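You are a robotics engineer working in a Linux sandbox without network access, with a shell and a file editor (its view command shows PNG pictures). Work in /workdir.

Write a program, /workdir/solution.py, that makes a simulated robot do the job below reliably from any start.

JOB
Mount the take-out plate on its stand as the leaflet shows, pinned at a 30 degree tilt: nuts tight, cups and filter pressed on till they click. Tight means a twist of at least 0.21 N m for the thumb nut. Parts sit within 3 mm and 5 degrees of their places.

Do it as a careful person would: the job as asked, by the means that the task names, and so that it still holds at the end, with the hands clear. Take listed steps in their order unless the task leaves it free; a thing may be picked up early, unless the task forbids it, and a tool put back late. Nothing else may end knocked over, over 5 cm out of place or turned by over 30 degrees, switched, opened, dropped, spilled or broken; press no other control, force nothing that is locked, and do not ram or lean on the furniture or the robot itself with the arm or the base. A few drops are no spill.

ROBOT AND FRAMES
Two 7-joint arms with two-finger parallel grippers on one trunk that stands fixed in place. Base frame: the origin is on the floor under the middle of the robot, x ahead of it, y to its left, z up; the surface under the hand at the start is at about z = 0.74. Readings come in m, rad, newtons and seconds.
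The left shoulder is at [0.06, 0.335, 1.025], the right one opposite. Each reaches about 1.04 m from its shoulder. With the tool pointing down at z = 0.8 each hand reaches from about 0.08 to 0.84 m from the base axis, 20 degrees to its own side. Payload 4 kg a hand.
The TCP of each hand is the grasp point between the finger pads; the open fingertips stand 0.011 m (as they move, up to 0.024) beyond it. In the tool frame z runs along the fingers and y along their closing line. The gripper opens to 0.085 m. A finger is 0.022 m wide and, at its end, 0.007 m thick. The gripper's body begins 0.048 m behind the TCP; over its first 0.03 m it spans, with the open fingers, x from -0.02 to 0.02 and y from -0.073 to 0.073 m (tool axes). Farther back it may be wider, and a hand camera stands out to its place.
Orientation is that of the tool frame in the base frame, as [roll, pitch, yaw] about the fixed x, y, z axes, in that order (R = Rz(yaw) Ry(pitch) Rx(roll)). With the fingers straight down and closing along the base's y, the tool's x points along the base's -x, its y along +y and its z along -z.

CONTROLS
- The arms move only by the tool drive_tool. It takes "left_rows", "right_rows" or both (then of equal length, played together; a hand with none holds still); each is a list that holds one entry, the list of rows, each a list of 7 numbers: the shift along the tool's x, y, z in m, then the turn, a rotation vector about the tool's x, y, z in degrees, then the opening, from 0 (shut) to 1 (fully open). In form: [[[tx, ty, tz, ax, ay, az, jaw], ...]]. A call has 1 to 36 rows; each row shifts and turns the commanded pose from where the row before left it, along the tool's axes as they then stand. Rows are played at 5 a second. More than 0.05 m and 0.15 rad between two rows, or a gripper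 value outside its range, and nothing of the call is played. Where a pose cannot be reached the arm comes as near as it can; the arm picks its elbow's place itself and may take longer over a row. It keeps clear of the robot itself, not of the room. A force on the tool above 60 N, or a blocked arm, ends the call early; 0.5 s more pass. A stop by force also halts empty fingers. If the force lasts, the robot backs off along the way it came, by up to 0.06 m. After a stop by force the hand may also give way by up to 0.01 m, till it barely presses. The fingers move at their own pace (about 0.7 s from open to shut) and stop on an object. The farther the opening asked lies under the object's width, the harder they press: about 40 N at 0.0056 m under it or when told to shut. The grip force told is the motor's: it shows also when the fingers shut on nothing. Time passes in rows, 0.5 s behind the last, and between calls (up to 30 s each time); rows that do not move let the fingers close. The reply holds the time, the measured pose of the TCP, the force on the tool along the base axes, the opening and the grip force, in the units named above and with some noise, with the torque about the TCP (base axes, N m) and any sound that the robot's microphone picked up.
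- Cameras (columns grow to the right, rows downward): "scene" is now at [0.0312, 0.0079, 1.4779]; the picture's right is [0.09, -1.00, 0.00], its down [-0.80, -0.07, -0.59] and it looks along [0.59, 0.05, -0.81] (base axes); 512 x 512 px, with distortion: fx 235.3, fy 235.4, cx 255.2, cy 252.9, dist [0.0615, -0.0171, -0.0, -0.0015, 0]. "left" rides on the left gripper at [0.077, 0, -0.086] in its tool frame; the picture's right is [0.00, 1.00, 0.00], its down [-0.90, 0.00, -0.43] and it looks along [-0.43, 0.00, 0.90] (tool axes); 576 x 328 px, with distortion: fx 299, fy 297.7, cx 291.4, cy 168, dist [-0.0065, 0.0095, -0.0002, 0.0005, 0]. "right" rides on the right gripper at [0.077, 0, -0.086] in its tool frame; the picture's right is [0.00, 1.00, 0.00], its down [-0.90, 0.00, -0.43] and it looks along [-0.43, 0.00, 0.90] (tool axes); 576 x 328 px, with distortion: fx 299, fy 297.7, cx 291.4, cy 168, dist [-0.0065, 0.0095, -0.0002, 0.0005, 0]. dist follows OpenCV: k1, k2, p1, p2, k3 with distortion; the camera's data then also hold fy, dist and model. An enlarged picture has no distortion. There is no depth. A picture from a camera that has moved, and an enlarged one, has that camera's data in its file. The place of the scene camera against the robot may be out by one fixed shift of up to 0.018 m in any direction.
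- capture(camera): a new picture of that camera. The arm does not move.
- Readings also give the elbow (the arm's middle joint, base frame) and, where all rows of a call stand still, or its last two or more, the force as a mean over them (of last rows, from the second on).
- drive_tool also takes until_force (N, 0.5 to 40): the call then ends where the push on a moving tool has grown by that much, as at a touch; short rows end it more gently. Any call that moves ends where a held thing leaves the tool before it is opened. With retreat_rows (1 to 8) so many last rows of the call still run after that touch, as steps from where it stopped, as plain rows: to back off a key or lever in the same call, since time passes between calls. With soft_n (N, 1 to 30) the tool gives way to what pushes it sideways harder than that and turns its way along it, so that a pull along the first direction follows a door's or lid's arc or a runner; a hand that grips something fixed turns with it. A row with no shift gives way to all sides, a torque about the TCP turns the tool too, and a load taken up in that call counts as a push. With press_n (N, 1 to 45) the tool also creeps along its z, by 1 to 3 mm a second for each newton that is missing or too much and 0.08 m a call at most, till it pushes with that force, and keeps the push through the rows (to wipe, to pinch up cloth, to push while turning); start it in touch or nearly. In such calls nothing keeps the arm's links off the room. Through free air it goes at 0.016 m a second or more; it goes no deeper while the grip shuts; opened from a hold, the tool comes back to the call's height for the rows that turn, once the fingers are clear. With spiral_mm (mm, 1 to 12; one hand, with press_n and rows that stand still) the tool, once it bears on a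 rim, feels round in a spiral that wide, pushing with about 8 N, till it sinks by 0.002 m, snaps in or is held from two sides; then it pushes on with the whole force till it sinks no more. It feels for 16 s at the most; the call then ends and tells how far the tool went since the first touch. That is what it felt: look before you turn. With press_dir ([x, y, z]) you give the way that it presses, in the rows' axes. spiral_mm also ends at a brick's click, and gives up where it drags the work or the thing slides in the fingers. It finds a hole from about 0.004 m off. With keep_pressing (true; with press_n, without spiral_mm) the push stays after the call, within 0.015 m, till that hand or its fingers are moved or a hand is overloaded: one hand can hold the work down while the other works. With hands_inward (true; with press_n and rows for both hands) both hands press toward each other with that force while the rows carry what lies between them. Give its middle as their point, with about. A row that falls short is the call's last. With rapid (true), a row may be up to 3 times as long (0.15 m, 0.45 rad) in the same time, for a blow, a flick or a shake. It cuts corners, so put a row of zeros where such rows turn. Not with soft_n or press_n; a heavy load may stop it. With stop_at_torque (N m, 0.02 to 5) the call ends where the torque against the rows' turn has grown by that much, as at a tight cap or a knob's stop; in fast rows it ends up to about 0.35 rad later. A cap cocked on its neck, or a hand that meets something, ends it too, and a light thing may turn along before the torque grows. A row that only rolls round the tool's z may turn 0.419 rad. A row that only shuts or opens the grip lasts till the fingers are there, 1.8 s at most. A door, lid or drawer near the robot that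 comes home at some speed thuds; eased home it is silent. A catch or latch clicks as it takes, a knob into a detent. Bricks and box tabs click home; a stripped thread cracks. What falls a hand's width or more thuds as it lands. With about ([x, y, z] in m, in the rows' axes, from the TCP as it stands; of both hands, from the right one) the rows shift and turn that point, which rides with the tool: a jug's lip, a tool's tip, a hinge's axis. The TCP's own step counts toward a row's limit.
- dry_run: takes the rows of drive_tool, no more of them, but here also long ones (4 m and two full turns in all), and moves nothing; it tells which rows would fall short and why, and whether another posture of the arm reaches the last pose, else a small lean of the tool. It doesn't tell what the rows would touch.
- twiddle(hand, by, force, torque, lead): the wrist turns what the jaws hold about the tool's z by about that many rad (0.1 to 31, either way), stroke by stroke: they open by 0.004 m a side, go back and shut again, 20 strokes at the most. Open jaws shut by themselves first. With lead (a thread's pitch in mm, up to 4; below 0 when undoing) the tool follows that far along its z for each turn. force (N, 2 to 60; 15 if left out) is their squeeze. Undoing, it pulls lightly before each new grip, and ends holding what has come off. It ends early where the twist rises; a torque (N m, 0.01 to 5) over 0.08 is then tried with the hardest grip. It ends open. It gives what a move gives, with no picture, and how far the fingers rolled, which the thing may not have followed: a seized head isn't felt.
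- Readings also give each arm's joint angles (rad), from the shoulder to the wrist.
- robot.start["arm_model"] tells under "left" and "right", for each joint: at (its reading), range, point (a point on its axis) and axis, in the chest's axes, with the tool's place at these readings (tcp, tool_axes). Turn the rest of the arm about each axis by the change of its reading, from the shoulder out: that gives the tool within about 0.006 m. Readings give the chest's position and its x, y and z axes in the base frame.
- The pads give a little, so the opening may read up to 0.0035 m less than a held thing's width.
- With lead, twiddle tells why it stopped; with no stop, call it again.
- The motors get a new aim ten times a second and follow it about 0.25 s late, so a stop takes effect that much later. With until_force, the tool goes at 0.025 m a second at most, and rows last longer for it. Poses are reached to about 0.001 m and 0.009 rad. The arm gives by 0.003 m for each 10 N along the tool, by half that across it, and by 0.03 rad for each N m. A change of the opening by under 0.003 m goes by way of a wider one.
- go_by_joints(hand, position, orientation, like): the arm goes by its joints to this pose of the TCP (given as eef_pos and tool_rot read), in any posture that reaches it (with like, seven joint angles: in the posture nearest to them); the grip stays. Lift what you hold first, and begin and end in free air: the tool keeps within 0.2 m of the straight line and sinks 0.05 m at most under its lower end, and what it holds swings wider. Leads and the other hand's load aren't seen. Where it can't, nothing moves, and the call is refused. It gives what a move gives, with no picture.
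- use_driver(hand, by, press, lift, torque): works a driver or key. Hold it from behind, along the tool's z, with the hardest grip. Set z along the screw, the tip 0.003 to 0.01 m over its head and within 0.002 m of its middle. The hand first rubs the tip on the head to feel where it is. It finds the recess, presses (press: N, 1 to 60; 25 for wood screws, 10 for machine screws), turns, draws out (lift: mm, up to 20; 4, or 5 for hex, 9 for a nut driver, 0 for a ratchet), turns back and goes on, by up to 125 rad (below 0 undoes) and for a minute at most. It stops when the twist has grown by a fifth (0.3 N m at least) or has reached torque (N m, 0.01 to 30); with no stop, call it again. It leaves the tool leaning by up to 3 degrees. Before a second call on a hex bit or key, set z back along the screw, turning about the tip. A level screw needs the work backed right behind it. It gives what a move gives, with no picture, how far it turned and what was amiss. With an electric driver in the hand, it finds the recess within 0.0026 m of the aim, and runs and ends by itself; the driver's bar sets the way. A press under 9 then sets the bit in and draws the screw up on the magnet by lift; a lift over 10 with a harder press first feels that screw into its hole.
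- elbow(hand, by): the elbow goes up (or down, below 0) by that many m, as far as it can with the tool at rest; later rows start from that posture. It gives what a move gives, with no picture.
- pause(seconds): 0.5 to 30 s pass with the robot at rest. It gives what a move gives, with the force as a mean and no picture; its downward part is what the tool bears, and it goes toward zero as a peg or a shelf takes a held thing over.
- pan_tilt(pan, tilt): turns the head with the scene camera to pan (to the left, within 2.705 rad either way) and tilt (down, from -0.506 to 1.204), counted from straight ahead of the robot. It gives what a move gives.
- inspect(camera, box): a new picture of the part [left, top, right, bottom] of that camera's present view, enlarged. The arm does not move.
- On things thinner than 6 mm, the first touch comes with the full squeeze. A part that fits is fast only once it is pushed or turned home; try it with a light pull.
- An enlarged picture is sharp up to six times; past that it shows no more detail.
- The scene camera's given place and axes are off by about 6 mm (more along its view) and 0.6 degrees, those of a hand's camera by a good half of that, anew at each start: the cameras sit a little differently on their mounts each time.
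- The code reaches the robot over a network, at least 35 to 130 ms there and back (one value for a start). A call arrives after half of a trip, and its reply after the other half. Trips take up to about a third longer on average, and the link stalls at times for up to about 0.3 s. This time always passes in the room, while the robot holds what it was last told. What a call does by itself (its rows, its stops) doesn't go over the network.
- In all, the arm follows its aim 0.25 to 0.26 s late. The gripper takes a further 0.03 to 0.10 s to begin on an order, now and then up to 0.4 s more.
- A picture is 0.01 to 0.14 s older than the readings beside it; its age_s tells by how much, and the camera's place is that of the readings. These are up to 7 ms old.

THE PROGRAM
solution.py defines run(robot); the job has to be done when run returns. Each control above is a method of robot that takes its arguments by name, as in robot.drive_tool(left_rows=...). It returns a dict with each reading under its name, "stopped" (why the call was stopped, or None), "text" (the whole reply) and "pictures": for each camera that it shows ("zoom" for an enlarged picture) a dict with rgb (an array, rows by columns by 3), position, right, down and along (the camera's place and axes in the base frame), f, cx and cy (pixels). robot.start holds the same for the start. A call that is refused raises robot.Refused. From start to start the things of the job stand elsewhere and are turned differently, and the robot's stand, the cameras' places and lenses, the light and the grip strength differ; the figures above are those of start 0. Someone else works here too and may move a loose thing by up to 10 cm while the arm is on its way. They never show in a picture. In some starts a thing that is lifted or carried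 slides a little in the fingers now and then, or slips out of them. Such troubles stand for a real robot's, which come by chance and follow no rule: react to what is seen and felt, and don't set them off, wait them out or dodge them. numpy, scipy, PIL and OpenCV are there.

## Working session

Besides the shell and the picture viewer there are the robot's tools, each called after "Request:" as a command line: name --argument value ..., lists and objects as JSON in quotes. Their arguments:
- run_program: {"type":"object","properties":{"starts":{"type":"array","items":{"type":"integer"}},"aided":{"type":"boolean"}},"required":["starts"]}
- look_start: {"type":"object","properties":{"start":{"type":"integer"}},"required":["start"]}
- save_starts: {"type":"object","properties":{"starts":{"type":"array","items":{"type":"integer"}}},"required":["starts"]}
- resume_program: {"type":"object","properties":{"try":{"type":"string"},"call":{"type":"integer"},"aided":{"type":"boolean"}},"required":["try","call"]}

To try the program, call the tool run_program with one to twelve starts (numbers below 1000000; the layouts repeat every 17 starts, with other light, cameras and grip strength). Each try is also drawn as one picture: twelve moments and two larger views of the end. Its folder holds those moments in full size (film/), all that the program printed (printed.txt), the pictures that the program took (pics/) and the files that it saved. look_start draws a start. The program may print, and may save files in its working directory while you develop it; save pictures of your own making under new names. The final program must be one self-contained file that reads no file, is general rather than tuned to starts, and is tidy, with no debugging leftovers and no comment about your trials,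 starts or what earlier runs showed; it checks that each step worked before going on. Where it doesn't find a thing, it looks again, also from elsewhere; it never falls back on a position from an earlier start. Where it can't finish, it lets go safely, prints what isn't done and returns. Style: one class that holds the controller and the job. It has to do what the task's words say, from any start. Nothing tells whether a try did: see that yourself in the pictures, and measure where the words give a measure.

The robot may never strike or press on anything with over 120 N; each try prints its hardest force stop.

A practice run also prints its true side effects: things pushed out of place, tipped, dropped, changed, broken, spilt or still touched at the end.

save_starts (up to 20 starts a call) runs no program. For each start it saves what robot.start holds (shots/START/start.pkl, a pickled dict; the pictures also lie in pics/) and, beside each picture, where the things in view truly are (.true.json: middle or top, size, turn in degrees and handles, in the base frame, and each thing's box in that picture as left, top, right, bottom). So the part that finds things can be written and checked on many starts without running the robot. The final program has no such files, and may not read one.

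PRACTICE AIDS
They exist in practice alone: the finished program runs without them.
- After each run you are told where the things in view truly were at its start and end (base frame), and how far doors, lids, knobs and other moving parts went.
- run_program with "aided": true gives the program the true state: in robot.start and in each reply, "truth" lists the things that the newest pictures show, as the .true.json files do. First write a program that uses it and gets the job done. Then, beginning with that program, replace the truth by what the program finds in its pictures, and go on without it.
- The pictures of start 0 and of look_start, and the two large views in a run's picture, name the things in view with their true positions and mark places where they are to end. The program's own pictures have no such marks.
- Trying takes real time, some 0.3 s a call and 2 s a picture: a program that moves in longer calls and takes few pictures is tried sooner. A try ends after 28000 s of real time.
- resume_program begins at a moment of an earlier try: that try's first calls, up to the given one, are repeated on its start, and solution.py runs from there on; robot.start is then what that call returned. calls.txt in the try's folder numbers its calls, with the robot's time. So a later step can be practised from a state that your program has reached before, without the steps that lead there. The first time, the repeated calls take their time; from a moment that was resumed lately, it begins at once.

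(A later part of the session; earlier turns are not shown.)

```bash
cd /workdir; ls -R runs/003_start0; head -c 5000 runs/003_start0/printed.txt; cat runs/003_start0/calls.txt
```

```text
runs/003_start0:
calls.txt
film
film.png
pics
printed.txt
solution.py

runs/003_start0/film:
00_0s.png
01_0s.png
02_6s.png
03_6s.png
04_6s.png
05_6s.png
06_7s.png
07_7s.png
08_7s.png
09_7s.png
10_8s.png
11_8s.png

runs/003_start0/pics:
000_left.json
000_left.png
000_right.json
000_right.png
000_scene.json
000_scene.png
004_scene.json
004_scene.png
005_zoom.json
005_zoom.png
006_zoom.json
006_zoom.png
007_zoom.json
007_zoom.png
008_zoom.json
008_zoom.png
009_zoom.json
009_zoom.png
010_zoom.json
010_zoom.png
011_zoom.json
011_zoom.png
012_zoom.json
012_zoom.png
013_zoom.json
013_zoom.png
014_zoom.json
014_zoom.png
time: 5.5
left_eef_pos: [0.2971, 0.5502, 1.1002]
left_tool_rot: [-3.14, 0.002, -3.142]
left_ft_force: [0.5, -0.8, 1.1]
left_wrist_torque: [-0.01, 0.04, 0.01]
left_finger_gap: 0.0849
left_gripper_force: 0.1
left_joint angles: [-1.761, 0.731, -1.953, 1.634, 0.684, 1.773, 3.0]
left_elbow: [-0.0061, 0.5976, 1.3427]
right_eef_pos: [0.3017, -0.5494, 1.1022]
right_tool_rot: [3.14, 0.002, -3.142]
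right_ft_force: [-0.3, 0.1, 0.2]
right_wrist_torque: [0.02, 0.04, 0.02]
right_finger_gap: 0.0852
right_gripper_force: 0.1
right_joint angles: [-1.738, 0.737, -1.953, 1.618, 0.691, 1.785, 2.988]
right_elbow: [0.001, -0.6015, 1.3382]
left joints allow a turn about the tool's z of: [0.349, -6.283]
right joints allow a turn about the tool's z of: [6.283, -0.349]
chest position: [0.0, 0.0001, 1.0247]
chest axes: [[1.0, 0.0, 0.0], [0.0, 1.0, 0.0], [0.0, 0.0, 1.0]]
head pan, tilt: [0.091, 0.937]
dict_keys(['stopped', 'text', 'time', 'left_eef_pos', 'left_tool_rot', 'left_ft_force', 'left_wrist_torque', 'left_finger_gap', 'left_gripper_force', 'left_joint angles', 'left_elbow', 'right_eef_pos', 'right_tool_rot', 'right_ft_force', 'right_wrist_torque', 'right_finger_gap', 'right_gripper_force', 'right_joint angles', 'right_elbow', "left joints allow a turn about the tool's z of", "right joints allow a turn about the tool's z of", 'chest position', 'chest axes', 'head pan, tilt', 'truth', 'pictures'])
dict_keys([])
time: 6.7
left_eef_pos: [0.2974, 0.5497, 1.1003]
left_tool_rot: [3.142, 0.0, -3.142]
left_ft_force: [-0.2, -1.3, 0.4]
left_wrist_torque: [-0.03, -0.02, -0.02]
left_finger_gap: 0.0849
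left_gripper_force: 0.0
left_joint angles: [-1.761, 0.73, -1.953, 1.634, 0.682, 1.773, 3.0]
left_elbow: [-0.0078, 0.5976, 1.3411]
right_eef_pos: [0.3019, -0.549, 1.1023]
right_tool_rot: [-3.142, 0.0, -3.142]
right_ft_force: [0.4, -0.7, -0.5]
right_wrist_torque: [0.04, 0.04, 0.04]
right_finger_gap: 0.0852
right_gripper_force: 0.0
right_joint angles: [-1.737, 0.735, -1.951, 1.62, 0.691, 1.785, 2.988]
right_elbow: [-0.0003, -0.6002, 1.3377]
chest position: [0.0, 0.0001, 1.0247]
chest axes: [[1.0, 0.0, 0.0], [0.0, 1.0, 0.0], [0.0, 0.0, 1.0]]
head pan, tilt: [-0.002, 0.75] dict_keys([])
taken
4.29 times; it has an f, cx and cy of its own {'position': array([ 4.4300e-02, -2.0000e-04,  1.4954e+00]), 'right': array([-0.0012, -1.    ,  0.    ]), 'down': array([-0.6821,  0.0008, -0.7313]), 'along': array([ 0.7313, -0.0009, -0.6821]), 'f': 1008.8, 'cx': 188.5, 'cy': 336.1, 'age_s': 0.13, 'rgb': (512, 512, 3)}
8.55 times; it has an f, cx and cy of its own {'position': array([ 4.4300e-02, -2.0000e-04,  1.4954e+00]), 'right': array([-0.0012, -1.    ,  0.    ]), 'down': array([-0.6821,  0.0008, -0.7313]), 'along': array([ 0.7313, -0.0009, -0.6821]), 'f': 2012.3, 'cx': 325.7, 'cy': 501.9, 'age_s': 0.11, 'rgb': (512, 512, 3)}
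8.57 times; it has an f, cx and cy of its own {'position': array([ 4.4300e-02, -2.0000e-04,  1.4954e+00]), 'right': array([-0.0012, -1.    ,  0.    ]), 'down': array([-0.6821,  0.0008, -0.7313]), 'along': array([ 0.7313, -0.0009, -0.6821]), 'f': 2017.5, 'cx': -92.7, 'cy': 502.5, 'age_s': 0.123, 'rgb': (512, 512, 3)}
8.54 times; it has an f, cx and cy of its own {'position': array([ 4.4300e-02, -2.0000e-04,  1.4954e+00]), 'right': array([-0.0012, -1.    ,  0.    ]), 'down': array([-0.6821,  0.0008, -0.7313]), 'along': array([ 0.7313, -0.0009, -0.6821]), 'f': 2009.7, 'cx': 317.0, 'cy': 314.7, 'age_s': 0.113, 'rgb': (512, 512, 3)}
8.54 times; it has an f, cx and cy of its own {'position': array([ 4.4300e-02, -2.0000e-04,  1.4954e+00]), 'right': array([-0.0012, -1.    ,  0.    ]), 'down': array([-0.6821,  0.0008, -0.7313]), 'along': array([ 0.7313, -0.0009, -0.6821]), 'f': 2009.7, 'cx': -65.9, 'cy': 314.7, 'age_s': 0.126, 'rgb': (512, 512, 3)}
4.29 times; it has an f, cx and cy of its own {'position': array([ 4.4300e-02, -2.0000e-04,  1.4954e+00]), 'right': array([-0.0012, -1.    ,  0.    ]), 'down': array([-0.6821,  0.0008, -0.7313]), 'along': array([ 0.7313, -0.0009, -0.6821]), 'f': 1008.8, 'cx': 260.5, 'cy': 111.6, 'age_s': 0.106, 'rgb': (512, 512, 3)}
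4.31 times; it has an f, cx and cy of its own {'position': array([ 4.4300e-02, -2.0000e-04,  1.4954e+00]), 'right': array([-0.0012, -1.    ,  0.    ]), 'down': array([-0.6821,  0.0008, -0.7313]), 'along': array([ 0.7313, -0.0009, -0.6821]), 'f': 1014.7, 'cx': 615.3, 'cy': 77.0, 'age_s': 0.119, 'rgb': (512, 512, 3)}
4.31 times; it has an f, cx and cy of its own {'position': array([ 4.4300e-02, -2.0000e-04,  1.4954e+00]), 'right': array([-0.0012, -1.    ,  0.    ]), 'down': array([-0.6821,  0.0008, -0.7313]), 'along': array([ 0.7313, -0.0009, -0.6821]), 'f': 1014.1, 'cx': -99.5, 'cy': 76.9, 'age_s': 0.109, 'rgb': (512, 512, 3)}
4.35 times; it has an f, cx and cy of its own {'position': array([ 4.4300e-02, -2.0000e-04,  1.4954e+00]), 'right': array([-0.0012, -1.    ,  0.    ]), 'down': array([-0.6821,  0.0008, -0.7313]), 'along': array([ 0.7313, -0.0009, -0.6821]), 'f': 1024.1, 'cx': -103.3, '1 5.5 s drive_tool
2 6.7 s pan_tilt
3 6.8 s capture
4 6.9 s inspect
5 7.0 s inspect
6 7.0 s inspect
7 7.1 s inspect
8 7.2 s inspect
9 7.3 s inspect
10 7.4 s inspect
11 7.5 s inspect
12 7.5 s inspect
13 7.6 s inspect
```

View /workdir/runs/003_start0/film.png

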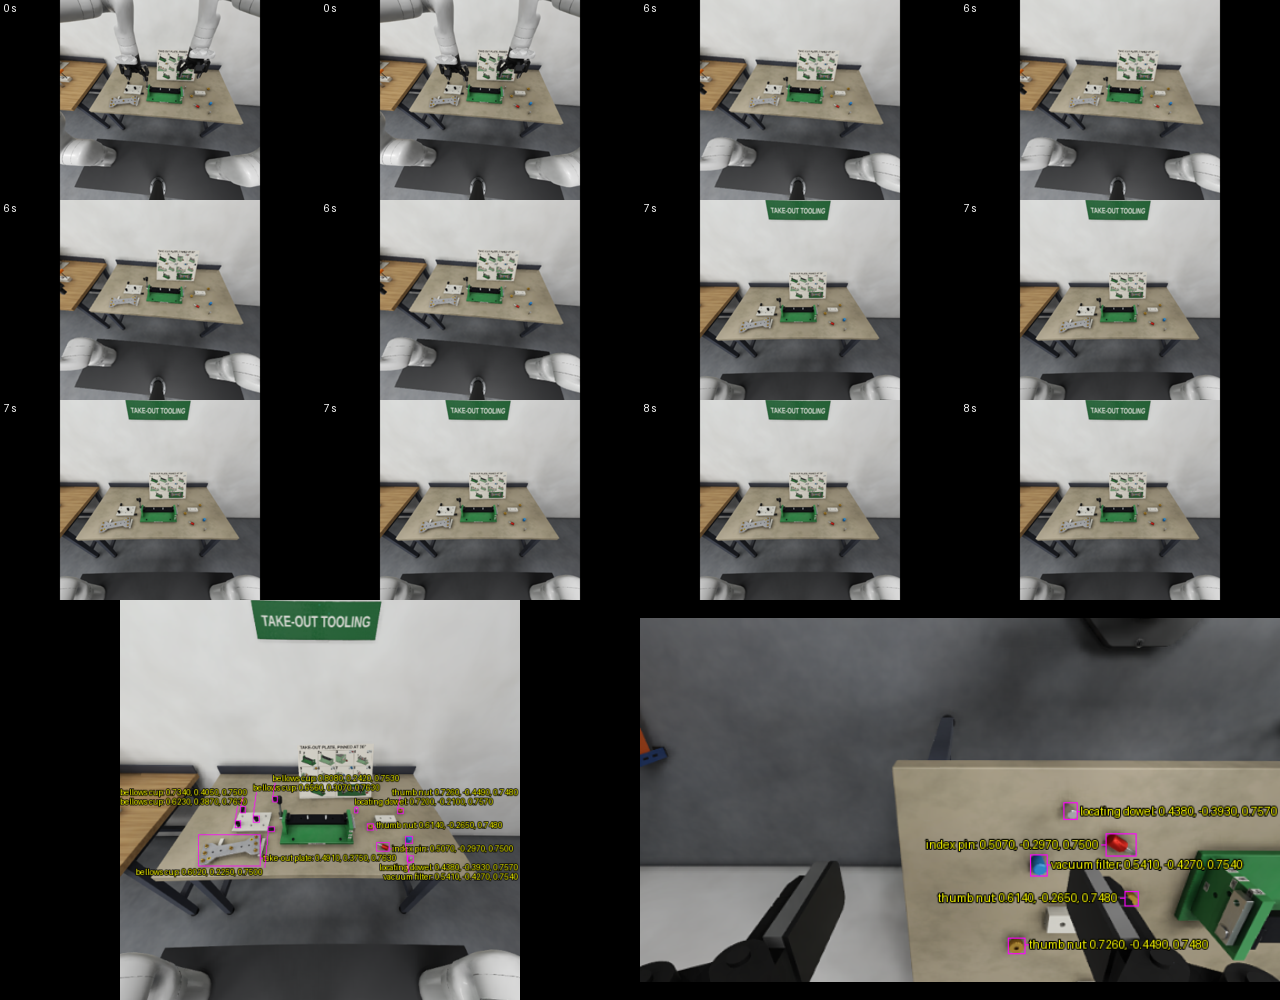

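```bash
cd /workdir; cat > mont.py <<'E'
import sys,cv2,numpy as np
def mont(files,out,cols=2,scale=1.0):
    ims=[cv2.imread(f) if isinstance(f,str) else f for f in files]
    ims=[cv2.resize(i,None,fx=scale,fy=scale,interpolation=cv2.INTER_CUBIC if scale>1 else cv2.INTER_AREA) for i in ims]
    h=max(i.shape[0] for i in ims);w=max(i.shape[1] for i in ims)
    rows=(len(ims)+cols-1)//cols
    M=np.zeros((rows*h,cols*w,3),np.uint8)
    for k,i in enumerate(ims): M[k//cols*h:k//cols*h+i.shape[0],k%cols*w:k%cols*w+i.shape[1]]=i
    cv2.imwrite(out,M)
if __name__=='__main__':
    mont(sys.argv[4:],sys.argv[1],int(sys.argv[2]),float(sys.argv[3]))
E
mkdir -p v; P=runs/003_start0/pics; python3 mont.py v/a.png 1 2 $P/005_zoom.png; python3 mont.py v/b.png 2 1 $P/00[6789]_zoom.png;  python3 mont.py v/c.png 2 1 $P/01[0124]_zoom.png
```

```text
(no output)
```

View /workdir/v/a.png

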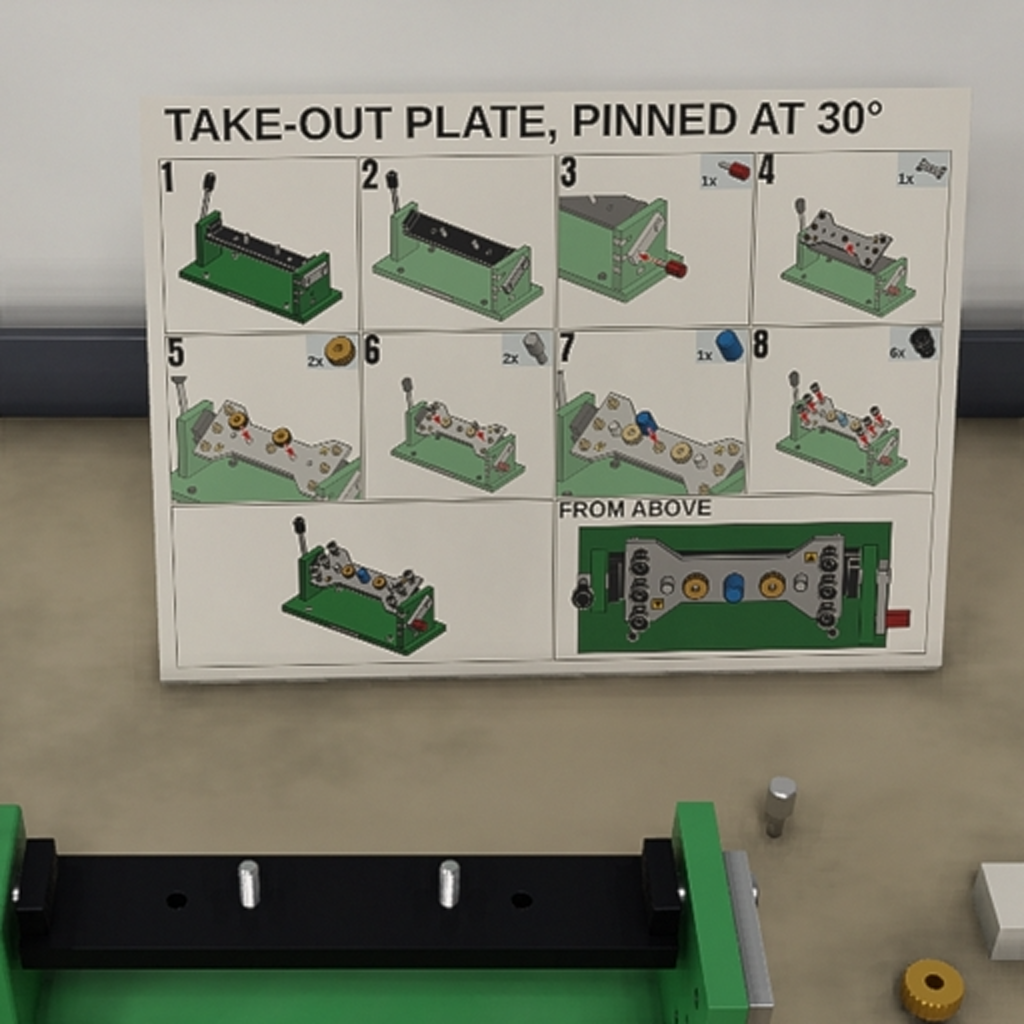

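View /workdir/v/c.png

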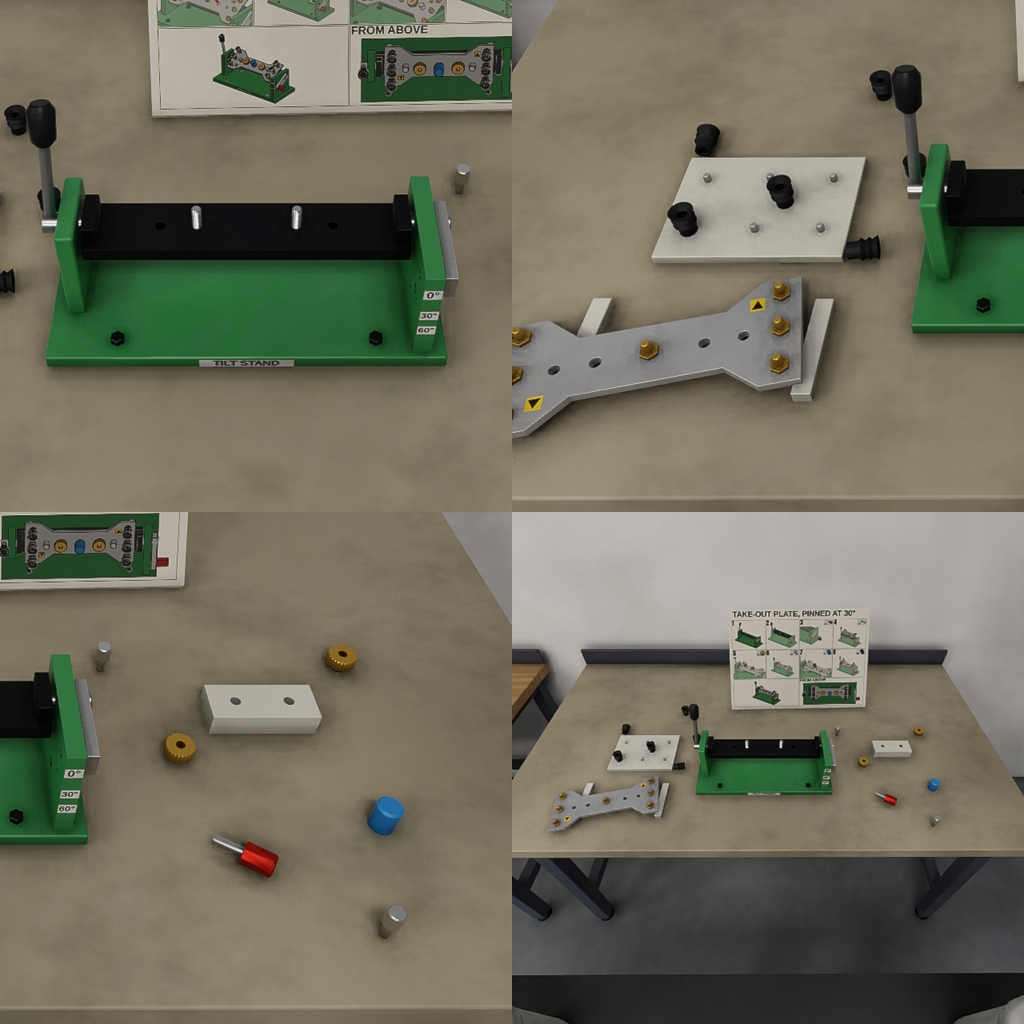

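View /workdir/v/b.png

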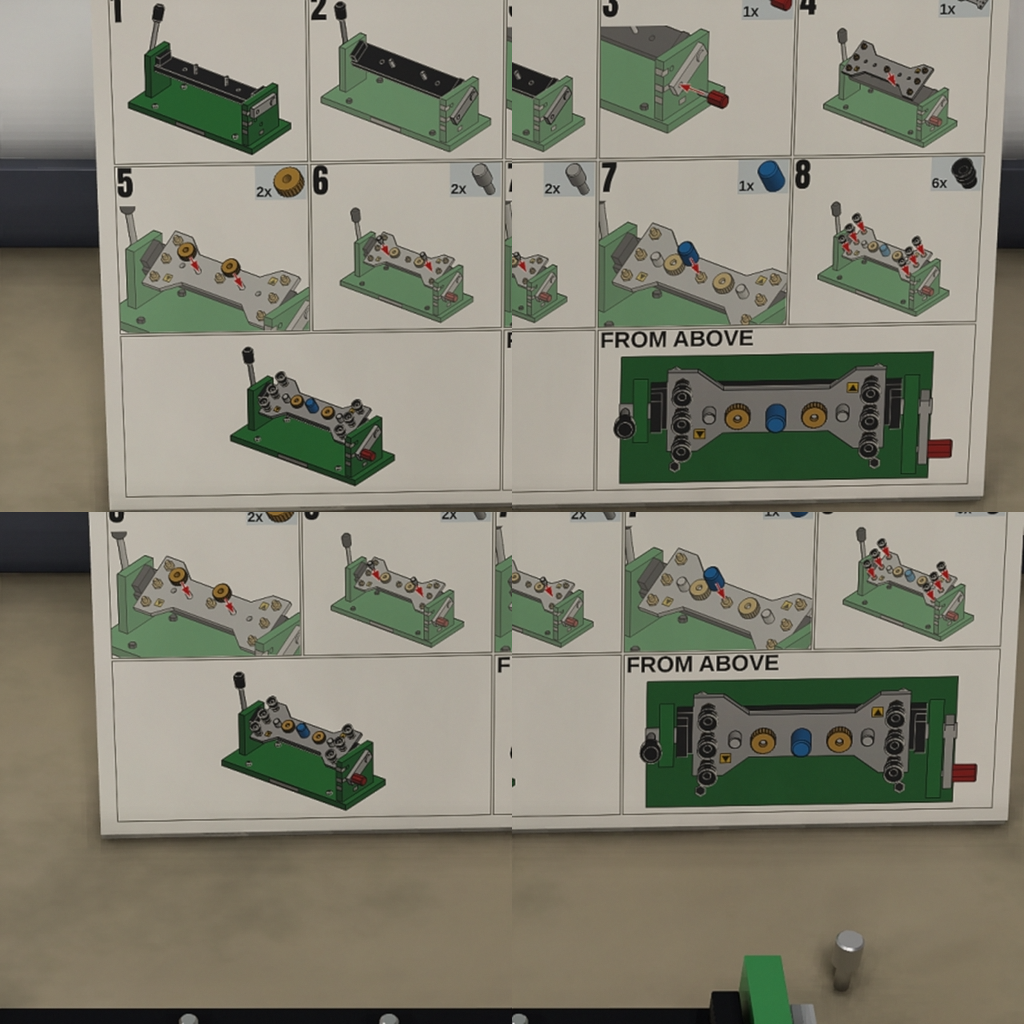

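```bash
cd /workdir; python3 mont.py v/a.png 3 1 shots/{2,5,8,12,13,14}/pics/000_scene.png
```

```text
(no output)
```

View /workdir/v/a.png

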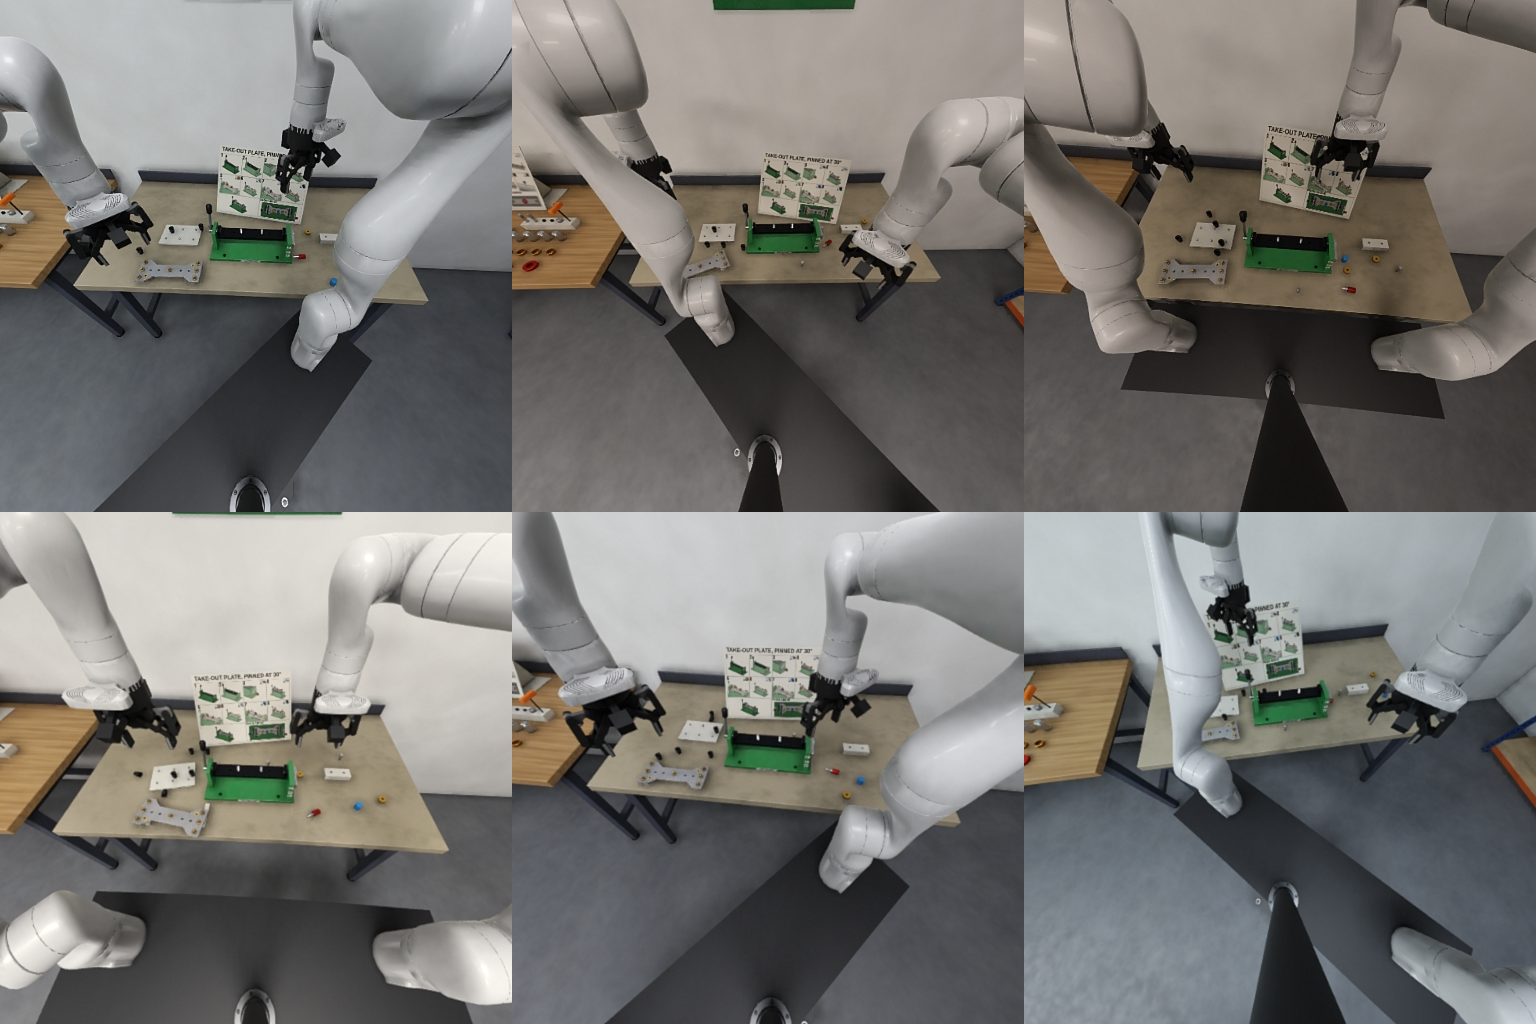

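```bash
cd /workdir; cat > devlib.py <<'E'
import numpy as np, cv2, pickle, time, os, sys
from scipy.spatial.transform import Rotation as Rot
def unit(v):
    v=np.asarray(v,float); return v/np.linalg.norm(v)
def rot(axis,deg): return Rot.from_rotvec(unit(axis)*np.radians(deg)).as_matrix()
def frame(z,x):
    z=unit(z); x=unit(np.asarray(x,float)-z*(z@np.asarray(x,float))); return np.column_stack([x,np.cross(z,x),z])
CAM=np.array([0.077,0,-0.086]); ALONG=np.array([-0.4305,0,0.9026])
def down(yaw): return frame([0,0,-1],[np.cos(np.radians(yaw)),np.sin(np.radians(yaw)),0])
class Dev:
    def __init__(s,robot):
        s.robot=robot; s.r=robot.start; s.jaw={h:min(1,s.r[h+'_finger_gap']/0.085) if s.r[h+'_gripper_force']<3 else 0 for h in('left','right')}; s.shots=[]; s.t0=time.time()
    def pose(s,h): return np.array(s.r[h+'_eef_pos']), Rot.from_euler('xyz', s.r[h+'_tool_rot']).as_matrix()
    def say(s,h,tag=''):
        r=s.r
        extra=[l for l in r['text'].split('\n') if not l.startswith(('time','left_','right_','chest','head','left joints','right joints'))]
        print(tag,h,'t',r['time'],'real %.1f'%(time.time()-s.t0),r[h+'_eef_pos'],r[h+'_tool_rot'],'F',r[h+'_ft_force'],'T',r[h+'_wrist_torque'],'gap',r[h+'_finger_gap'],r[h+'_gripper_force'],'q',r[h+'_joint angles'],'stop',r['stopped'],extra)
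    def drive(s,h,rows,tag='drive',**kw):
        s.r=s.robot.drive_tool(**{h+'_rows':[[[float(x) for x in r] for r in rows]]},**kw); s.jaw[h]=rows[-1][6]; s.say(h,tag); return s.r
    def rows(s,h,p2,R2,jaw=None,step=0.045,n=None):
        p,R=s.pose(h); jaw=s.jaw[h] if jaw is None else jaw
        p2=np.asarray(p2,float)
        rv=Rot.from_matrix(R.T@R2).as_rotvec()
        if n is None: n=int(max(np.ceil(np.linalg.norm(p2-p)/step),np.ceil(np.linalg.norm(rv)/0.14),1))
        out=[];Rc=R
        for i in range(n):
            out.append(list(Rc.T@(p2-p)/n)+list(np.degrees(rv/n))+[jaw]); Rc=Rc@Rot.from_rotvec(rv/n).as_matrix()
        return out
    def move(s,h,p2,R2=None,jaw=None,step=0.045,**kw):
        if R2 is None: R2=s.pose(h)[1]
        s.drive(h,s.rows(h,p2,R2,jaw,step),'move',**kw)
        p,R=s.pose(h); print('    err mm',np.round((p-p2)*1e3,1),'deg',np.round(np.degrees(Rot.from_matrix(R@R2.T).as_rotvec()),2))
    def grip(s,h,jaw): s.drive(h,[[0]*6+[jaw]],'grip')
    def joints(s,h,p,R,like=None):
        kw={} if like is None else dict(like=[float(x) for x in like])
        try:
            s.r=s.robot.go_by_joints(hand=h,position=[float(x) for x in p],orientation=[float(x) for x in Rot.from_matrix(R).as_euler('xyz')],**kw); s.say(h,'joints')
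            p1,R1=s.pose(h); print('    err mm',np.round((p1-p)*1e3,1),'deg',np.round(np.degrees(Rot.from_matrix(R1@R.T).as_rotvec()),2))
        except s.robot.Refused as e: print('refused',e)
    def aim(s,h,target,dist,R):
        s.move(h,np.asarray(target)-R@(CAM+ALONG*dist),R)
    def snap(s,c,name='',box=None):
        if box is None: r=s.robot.capture(camera=c); pic=r['pictures'][c]
        else: r=s.robot.inspect(camera=c,box=[int(b) for b in box]); pic=r['pictures']['zoom']
        pic=dict(pic); pic['name']=name; pic['cam']=c; pic['poses']={h:s.pose(h) for h in('left','right')}; pic['gaps']={h:s.r[h+'_finger_gap'] for h in ('left','right')}; pic['truth']=r.get('truth'); pic['box']=box
        s.shots.append(pic); print('snap',len(s.shots)-1,name,'real %.1f'%(time.time()-s.t0),list(r.keys())[:6]); return pic
    def save(s): pickle.dump(s.shots,open('shots.pkl','wb'))
E
cat > e1.py <<'E'
def run(robot):
    d=Dev(robot)
    print(os.getcwd(), os.listdir('.'), os.path.exists('/workdir/devlib.py'), os.cpu_count(), sys.version)
    try:
        Z=[144,82,432,246]
        d.move('left',[0.35,0.45,1.05],down(200))
        c=[0.6,0,0.82]
        d.aim('right',c,0.30,rot([0,1,0],20)@down(180)); d.snap('right','stand top')
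        d.aim('right',c,0.30,rot([0,1,0],20)@down(180)); d.snap('right','stand top again')
        d.aim('right',c,0.30,rot([0,1,0],-30)@down(180)); d.snap('right','stand front')
        d.aim('right',c,0.32,down(135)); d.snap('right','stand 135')
        d.aim('right',c,0.33,down(90)); d.snap('right','stand 90')
        d.aim('right',[0.6,-0.1,0.82],0.25,rot([1,0,0],40)@down(90)); d.snap('right','stand right')
        d.aim('right',[0.58,-0.16,0.81],0.22,rot([1,0,0],45)@rot([0,1,0],15)@down(180)); d.snap('right','index'); d.snap('right','index z',Z)
        d.aim('right',[0.58,-0.16,0.81],0.22,rot([1,0,0],65)@rot([0,1,0],25)@down(180)); d.snap('right','index2'); d.snap('right','index2 z',Z)
        d.move('right',[0.5,-0.35,0.95],down(180))
        ZZ=[216,123,360,205]
        for n,p in [('pin',[0.507,-0.297,0.75]),('nut',[0.614,-0.265,0.748]),('filter',[0.541,-0.427,0.754]),('dowel',[0.438,-0.393,0.757])]:
            d.aim('right',p,0.20,rot([0,1,0],25)@down(170)); d.snap('right',n+' top',ZZ)
            d.aim('right',p,0.24,rot([0,1,0],-35)@down(170)); d.snap('right',n+' side',ZZ)
        d.move('right',[0.35,-0.45,1.05],down(160))
        p=[0.491,0.375,0.76]
        d.aim('left',p,0.22,rot([0,0,1],12)@rot([0,1,0],25)@down(180)); d.snap('left','plate top')
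        d.aim('left',p,0.25,rot([0,0,1],12)@rot([0,1,0],-35)@down(180)); d.snap('left','plate side'); d.snap('left','plate side z',ZZ)
        d.aim('left',p,0.27,down(270)); d.snap('left','plate 270')
        p=[0.656,0.307,0.763]
        d.aim('left',p,0.25,rot([0,0,1],0)@rot([0,1,0],-35)@down(185)); d.snap('left','cup side'); d.snap('left','cup side z',ZZ)
        p=[0.734,0.405,0.75]
        d.aim('left',p,0.21,rot([0,0,1],12)@rot([0,1,0],25)@down(180)); d.snap('left','cup lying'); d.snap('left','cup lying z',ZZ)
        d.move('left',[0.55,0.35,1.0],down(180))
        d.aim('left',[0.6,0.165,0.86],0.24,rot([1,0,0],-60)@rot([0,1,0],25)@down(180)); d.snap('left','lever')
        d.move('left',[0.5,0.25,1.05],down(180))
        d.aim('left',c,0.30,rot([0,1,0],20)@down(180)); d.snap('left','stand top')
        d.aim('left',c,0.30,rot([0,1,0],-30)@down(180)); d.snap('left','stand front')
        d.aim('left',c,0.32,down(225)); d.snap('left','stand 225')
        d.aim('left',c,0.33,down(270)); d.snap('left','stand 270')
    finally: d.save()
E
cat devlib.py e1.py > solution.py
```

```text
(no output)
```

Request:
run_program --starts '[0]' --aided true

```text
start 0: the program ran to its end; ended at 87 s after 62 calls; force stops 0; side effects: none; picture: runs/004_start0/film.png
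truly, at the start (base frame, m): take-out plate middle [0.491, 0.375, 0.763], turned 102.0 degrees; locating dowel middle [0.438, -0.393, 0.757], turned 22.0 degrees; locating dowel middle [0.72, -0.21, 0.757], turned -126.0 degrees; index pin middle [0.507, -0.297, 0.75], turned 154.0 degrees; bellows cup middle [0.623, 0.387, 0.763], turned -90.0 degrees; bellows cup middle [0.734, 0.405, 0.75], turned 96.0 degrees; bellows cup middle [0.656, 0.307, 0.763], turned 101.0 degrees; bellows cup middle [0.808, 0.242, 0.753], turned 85.0 degrees; bellows cup middle [0.602, 0.225, 0.75], turned 9.0 degrees; bellows cup middle [0.693, 0.19, 0.753], turned 159.0 degrees; thumb nut middle [0.614, -0.265, 0.748], turned 172.0 degrees; thumb nut middle [0.726, -0.449, 0.748], turned -11.0 degrees; vacuum filter middle [0.541, -0.427, 0.754], turned -139.0 degrees; tilt cradle middle [0.6, 0.002, 0.833], turned to -0.0 degrees (shut 0.0, open 60.0); plate rest middle [0.504, 0.343, 0.746], turned -90.0 degrees
truly, at the end (base frame, m): take-out plate middle [0.491, 0.375, 0.763], turned 102.0 degrees; locating dowel middle [0.438, -0.393, 0.757], turned 22.0 degrees; locating dowel middle [0.72, -0.21, 0.757], turned -126.0 degrees; index pin middle [0.507, -0.297, 0.75], turned 154.0 degrees; bellows cup middle [0.734, 0.405, 0.75], turned 96.0 degrees; bellows cup middle [0.656, 0.307, 0.763], turned 101.0 degrees; bellows cup middle [0.602, 0.225, 0.75], turned 9.0 degrees; bellows cup middle [0.693, 0.19, 0.753], turned 159.0 degrees; thumb nut middle [0.614, -0.265, 0.748], turned 172.0 degrees; thumb nut middle [0.726, -0.449, 0.748], turned -11.0 degrees; vacuum filter middle [0.541, -0.427, 0.754], turned -139.0 degrees; tilt cradle middle [0.6, 0.002, 0.833],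 turned to -0.0 degrees (shut 0.0, open 60.0); leaflet middle [0.927, -0.105, 0.873], turned -88.0 degrees; dowel holder middle [0.66, -0.35, 0.752], turned -90.0 degrees
truly, parts that move: tilt cradle turns from 0 (shut) to 60 (open) degrees: -0 at the start, -0 to -0 on the way, -0 at the end
96 times; it has an f, cx and cy of its own', 'truth', 'pictures']
move left t 67.8 real 57.7 [0.5462, 0.3484, 0.999] [-3.141, 0.004, -3.137] F [-0.2, 0.1, -0.4] T [-0.05, 0.03, -0.02] gap 0.0849 0.1 q [-0.695, 0.883, -1.449, 1.389, 0.876, 1.59, 2.478] stop None []
    err mm [-3.8 -1.6 -1. ] deg [-0.03 -0.23  0.26]
move left t 70.2 real 59.2 [0.6263, 0.2801, 0.9283] [-2.115, -0.215, 2.784] F [1.0, 0.4, -0.6] T [-0.02, 0.01, 0.02] gap 0.0849 0.0 q [-0.417, 1.538, -1.759, 0.412, 0.707, 2.051, 3.06] stop None ['left hand out of reach, approached as far as the arm can: row 9 (row 9: joint 6, 7 at its end (1 is at the shoulder); short by 0.008 m and 0.07 rad)']
    err mm [-5.1  2.9  3.5] deg [ 3.29 -1.15  0.75]
snap 26 lever real 59.9 ['stopped', 'text', 'taken', 'truth', 'pictures']
move left t 72.7 real 61.1 [0.498, 0.2507, 1.0493] [3.14, 0.003, 3.139] F [-0.3, 0.6, -0.1] T [-0.04, 0.03, 0.03] gap 0.0849 0.0 q [-0.553, 0.848, -1.634, 1.419, 0.862, 1.717, 2.201] stop None []
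    err mm [-2.   0.7 -0.7] deg [ 0.09 -0.17 -0.15]
move left t 75.6 real 62.6 [0.5863, 0.0669, 1.0229] [3.14, -0.257, -3.14] F [-0.3, -0.1, -0.4] T [0.01, 0.02, -0.01] gap 0.0849 0.1 q [0.3, 1.058, -0.808, 0.34, 0.562, 2.053, 2.534] stop None ['left hand out of reach, approached as far as the arm can: row 6 (row 6: joint 6 at its end (1 is at the shoulder); short by 0.033 m and 0.052 rad)']
    err mm [-27.9  66.9  11.4] deg [ 0.09 -5.27  0.06]
snap 27 stand top real 63.7 ['stopped', 'text', 'taken', 'truth', 'pictures']
move left t 78.1 real 65.1 [0.4602, -0.0024, 0.9535] [-3.136, 0.518, -3.138] F [0.2, 0.4, 0.2] T [-0.01, -0.03, 0.02] gap 0.0849 0.0 q [0.574, 0.45, -0.492, 1.81, 0.915, 0.843, 1.541] stop None []
    err mm [-2.2 -2.4 -0.4] deg [-0.28  0.32  0.05]
snap 28 stand front real 65.8 ['stopped', 'text', 'taken', 'truth', 'pictures']
move left t 80.2 real 66.9 [0.5583, -0.0421, 1.0247] [-3.138, 0.005, -2.354] F [0.3, -0.4, 0.3] T [0.0, 0.04, -0.02] gap 0.0849 0.2 q [0.497, 0.857, -0.482, 0.674, 0.365, 1.66, 1.564] stop None []
    err mm [1.3 0.9 1.9] deg [ 0.06 -0.35  0.13]
snap 29 stand 225 real 67.6 ['stopped', 'text', 'taken', 'truth', 'pictures']
move left t 86.5 real 70.5 [0.5979, -0.0648, 1.0293] [-3.135, -0.004, -1.573] F [0.5, 0.7, -0.5] T [-0.01, 0.05, -0.05] gap 0.0849 0.1 q [0.661, 1.108, 1.326, 0.035, -1.307, 2.016, 0.948] stop None []
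    err mm [-2.1  0.3 -2.6] deg [-0.23 -0.38 -0.13]
snap 30 stand 270 real 71.9 ['stopped', 'text', 'taken', 'truth', 'pictures']
```

```bash
cd /workdir; ls runs/004_start0; head -c 7000 runs/004_start0/printed.txt | cut -c1-330
```

```text
calls.txt
film
film.png
pics
printed.txt
shots.pkl
solution.py
/workdir/runs/004_start0 ['.link', 'solution.py', 'printed.txt', 'pics'] True 2 3.13.15 (main, Aug  5 2026, 12:25:43) [GCC 15.3.0]
move left t 3.3 real 1.6 [0.3509, 0.4503, 1.051] [-3.138, 0.0, -2.79] F [-0.4, 0.5, 0.3] T [0.04, 0.0, -0.02] gap 0.0849 0.0 q [-1.442, 0.122, -1.143, 1.791, 0.113, 1.302, 3.063] stop None []
    err mm [0.9 0.3 1. ] deg [-0.19 -0.07  0.14]
move right t 5.5 real 2.7 [0.5643, -0.037, 1.0476] [3.141, -0.239, 3.138] F [1.0, 1.0, 1.0] T [-0.01, 0.0, 0.01] gap 0.0852 0.2 q [0.44, 0.963, -0.169, 0.349, 0.016, 2.04, 2.592] stop None ['right hand out of reach, approached as far as the arm can: row 5 (row 5: joint 6 at its end (1 is at the shoulder); short by 0.032 m and 0.
    err mm [-49.9 -37.   36.1] deg [ 0.02 -6.31 -0.22]
snap 0 stand top real 3.7 ['stopped', 'text', 'taken', 'truth', 'pictures']
move right t 6.7 real 4.4 [0.572, -0.0323, 1.0437] [3.126, -0.239, -3.141] F [-0.4, 0.1, -0.8] T [0.02, 0.0, 0.01] gap 0.0852 0.1 q [0.415, 1.016, -0.382, 0.267, 0.188, 2.07, 2.562] stop None ['right hand out of reach, approached as far as the arm can: row 1 (row 1: joint 6 at its end (1 is at the shoulder); short by 0.025 m and
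    err mm [-42.2 -32.3  32.2] deg [ 0.86 -6.31 -0.23]
snap 1 stand top again real 5.0 ['stopped', 'text', 'taken', 'truth', 'pictures']
move right t 9.1 real 6.1 [0.4644, -0.0007, 0.9535] [3.136, 0.525, 3.135] F [0.2, -0.3, -0.2] T [-0.02, 0.01, 0.01] gap 0.0852 0.0 q [0.777, 0.41, -0.194, 1.82, 0.777, 0.744, 1.653] stop None []
    err mm [ 2.  -0.7 -0.4] deg [ 0.28 -0.08 -0.22]
snap 2 stand front real 6.8 ['stopped', 'text', 'taken', 'truth', 'pictures']
move right t 11.3 real 7.8 [0.5569, 0.0425, 1.0221] [3.142, 0.003, 2.358] F [0.3, -0.3, -0.1] T [-0.01, 0.0, -0.01] gap 0.0852 0.1 q [0.571, 0.831, -0.229, 0.684, 0.173, 1.639, 1.642] stop None []
    err mm [-0.1 -0.5 -0.7] deg [-0.14 -0.11  0.1 ]
snap 3 stand 135 real 11.4 ['stopped', 'text', 'taken', 'truth', 'pictures']
move right t 13.2 real 12.2 [0.5951, 0.0639, 1.0316] [3.14, -0.003, 1.644] F [0.8, 0.4, -0.8] T [0.01, -0.01, -0.03] gap 0.0852 0.0 q [0.63, 1.11, -0.098, 0.038, 0.094, 1.988, 1.009] stop None ['right hand out of reach, approached as far as the arm can: row 6 (row 6: joint 4 at its end (1 is at the shoulder); short by 0.005 m an
    err mm [-4.9 -1.2 -0.3] deg [ 0.18 -0.08  4.19]
snap 4 stand 90 real 13.0 ['stopped', 'text', 'taken', 'truth', 'pictures']
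move right t 16.3 real 14.3 [0.5995, -0.1685, 0.9464] [3.138, -0.696, 1.573] F [-0.6, -0.3, -0.7] T [0.02, 0.0, 0.03] gap 0.0852 0.1 q [-0.293, 0.742, -0.398, 1.403, -0.494, 1.084, 1.812] stop None []
    err mm [-0.5 -2.2 -0.3] deg [-0.12 -0.16 -0.01]
snap 5 stand right real 15.0 ['stopped', 'text', 'taken', 'truth', 'pictures']
move right t 19.4 real 16.4 [0.5919, -0.2396, 0.8921] [2.335, -0.184, -2.955] F [-0.4, 0.1, 0.8] T [0.0, 0.02, -0.01] gap 0.0852 0.1 q [-0.595, 1.241, -1.105, 1.08, 0.215, 1.429, 3.065] stop None []
    err mm [-0.1  0.5  2. ] deg [ 0.21  0.04 -0.08]
snap 6 index real 17.8 ['stopped', 'text', 'taken', 'truth', 'pictures']
snap 7 index z real 18.3 ['stopped', 'text', '1.98 times; it has an f, cx and cy of its own', 'truth', 'pictures']
move right t 21.1 real 19.3 [0.6105, -0.2595, 0.8557] [1.971, -0.181, -2.746] F [-0.3, 0.9, -0.2] T [0.0, 0.03, 0.0] gap 0.0852 0.0 q [-0.445, 1.766, -2.042, 0.539, 0.909, 2.0, 3.06] stop None []
    err mm [-1.  -0.3 -0.6] deg [-0.05  0.07 -0.24]
snap 8 index2 real 20.0 ['stopped', 'text', 'taken', 'truth', 'pictures']
snap 9 index2 z real 20.8 ['stopped', 'text', '1.98 times; it has an f, cx and cy of its own', 'truth', 'pictures']
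move right t 23.8 real 22.1 [0.5013, -0.3507, 0.9507] [-3.136, 0.002, -3.137] F [0.2, -0.4, -0.1] T [0.02, 0.01, -0.01] gap 0.0852 0.1 q [-0.773, 1.126, -1.758, 1.642, 1.114, 1.71, 2.203] stop None []
    err mm [ 1.3 -0.7  0.7] deg [-0.32 -0.12  0.26]
move right t 25.2 real 22.9 [0.5373, -0.2923, 0.838] [-3.059, -0.436, 2.95] F [0.6, 0.3, -0.7] T [0.01, 0.02, 0.04] gap 0.0852 0.1 q [-0.393, 1.312, -1.347, 1.131, 0.955, 1.824, 2.25] stop None []
    err mm [-1.5  3.1 -1.5] deg [-0.02  0.4   0.08]
snap 10 pin top real 24.4 ['stopped', 'text', '3.96 times; it has an f, cx and cy of its own', 'truth', 'pictures']
move right t 27.6 real 25.5 [0.4244, -0.2933, 0.8424] [3.044, 0.496, 2.941] F [0.2, 0.2, -0.3] T [0.0, -0.02, 0.01] gap 0.0852 0.1 q [-0.721, 0.955, -1.461, 2.529, 1.815, 1.145, 1.014] stop None ['right hand out of reach, approached as far as the arm can: row 8 (row 8: joint 4 at its end (1 is at the shoulder); short by 0.013 m 
    err mm [13.6 -0.9  0.3] deg [ 0.1   6.08 -0.04]
snap 11 pin side real 26.1 ['stopped', 'text', '3.96 times; it has an f, cx and cy of its own', 'truth', 'pictures']
move right t 30.9 real 27.4 [0.6461, -0.2654, 0.8378] [-3.06, -0.428, 2.948] F [0.2, -0.6, 0.4] T [-0.02, 0.0, 0.05] gap 0.0852 0.0 q [-0.023, 1.403, -1.148, 0.307, 1.0, 2.026, 2.677] stop None []
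    err mm [ 0.3 -2.   0.3] deg [-0.05 -0.06 -0.06]
snap 12 nut top real 28.3 ['stopped', 'text', '3.96 times; it has an f, cx and cy of its own', 'truth', 'pictures']
move right t 34.0 real 29.8 [0.5169, -0.2592, 0.8405] [3.013, 0.599, 2.922] F [-0.4, 0.3, 0.6] T [0.0, 0.02, -0.02] gap 0.0852 0.2 q [-0.559, 0.953, -1.251, 2.334, 1.981, 1.07, 0.993] stop None []
    err mm [-0.9  1.2  0.4] deg [ 0.37 -0.01 -0.19]
snap 13 nut side real 30.6 ['stopped', 'text', '3.96 times; it has an f, cx and cy of its own', 'truth', 'pictures']
move right t 36.8 real 31.9 [0.576, -0.424, 0.8433] [-3.061, -0.429, 2.953] F [-0.4, -0.5, -0.5] T [0.0, -0.01, 0.0] gap 0.0852 0.0 q [-0.471, 1.244, -1.075, 0.892, 0.874, 1.838, 2.669] stop None []
    err mm [ 3.2  1.4 -0.2] deg [ 0.01 -0.02  0.2 ]
snap 14 filter top real 33.1 ['stopped', 'text', '3.96 times; it has an f, cx and cy of its own', 'truth', 'pictures']
move right t 39.6 real 34.4 [0.443, -0.4226, 0.8465] [3.021, 0.597, 2.93] F [0.1, -0.2, -0.4] T [0.04, 0.01, 0.0] gap 0.0852 0.1 q [-1.267, 0.92, -1.333, 2.519, 2.108, 0.785, 1.346] stop None []
    err mm [-1.8 -0.2  0.4] deg [0.02 0.19 0.01]
snap 15 filter side real 35.1 ['stopped', 'text', '3.96 times; it has an f, cx and cy of its own', 'truth', 'pictures']
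move right t 43.0 real 37.0 [0.4698, -0.3922, 0.8464] [-3.058, -0.426, 2.946] F [0.3, -0.3, 0.1] T [-0.04, 0.0, 0.02] gap 0.0852 0.0 q [-0.635, 1.079, -1.093, 1.433, 0.756, 1.599, 2.431] stop None []
    err mm [-0.  -0.8 -0.1] deg [-0.18 -0.16 -0.13]
snap 16 dowel top real 38.4 ['stopped', 'text', '3.96 times; it has an f, cx and cy of its own', 'truth', 'pictures']
move right t 46.1 real 40.2 [0.3716, -0.3884, 0.849] [3.079, 0.368, 2.958] F [0.4, 0.1, -0.2] T [0.01, -0.03, -0.02] gap 0.0852 0.0 q [-1.213, 0.63, -1.316, 2.529, 1.6, 0.579, 1.574] stop None ['right hand out of reach, approached as far as the arm can: row 7 (row 7: joint 4 at its end (1 is at the shoulder); short by 0.013 m an
    err mm [29.8  0.  -0.1] de
```

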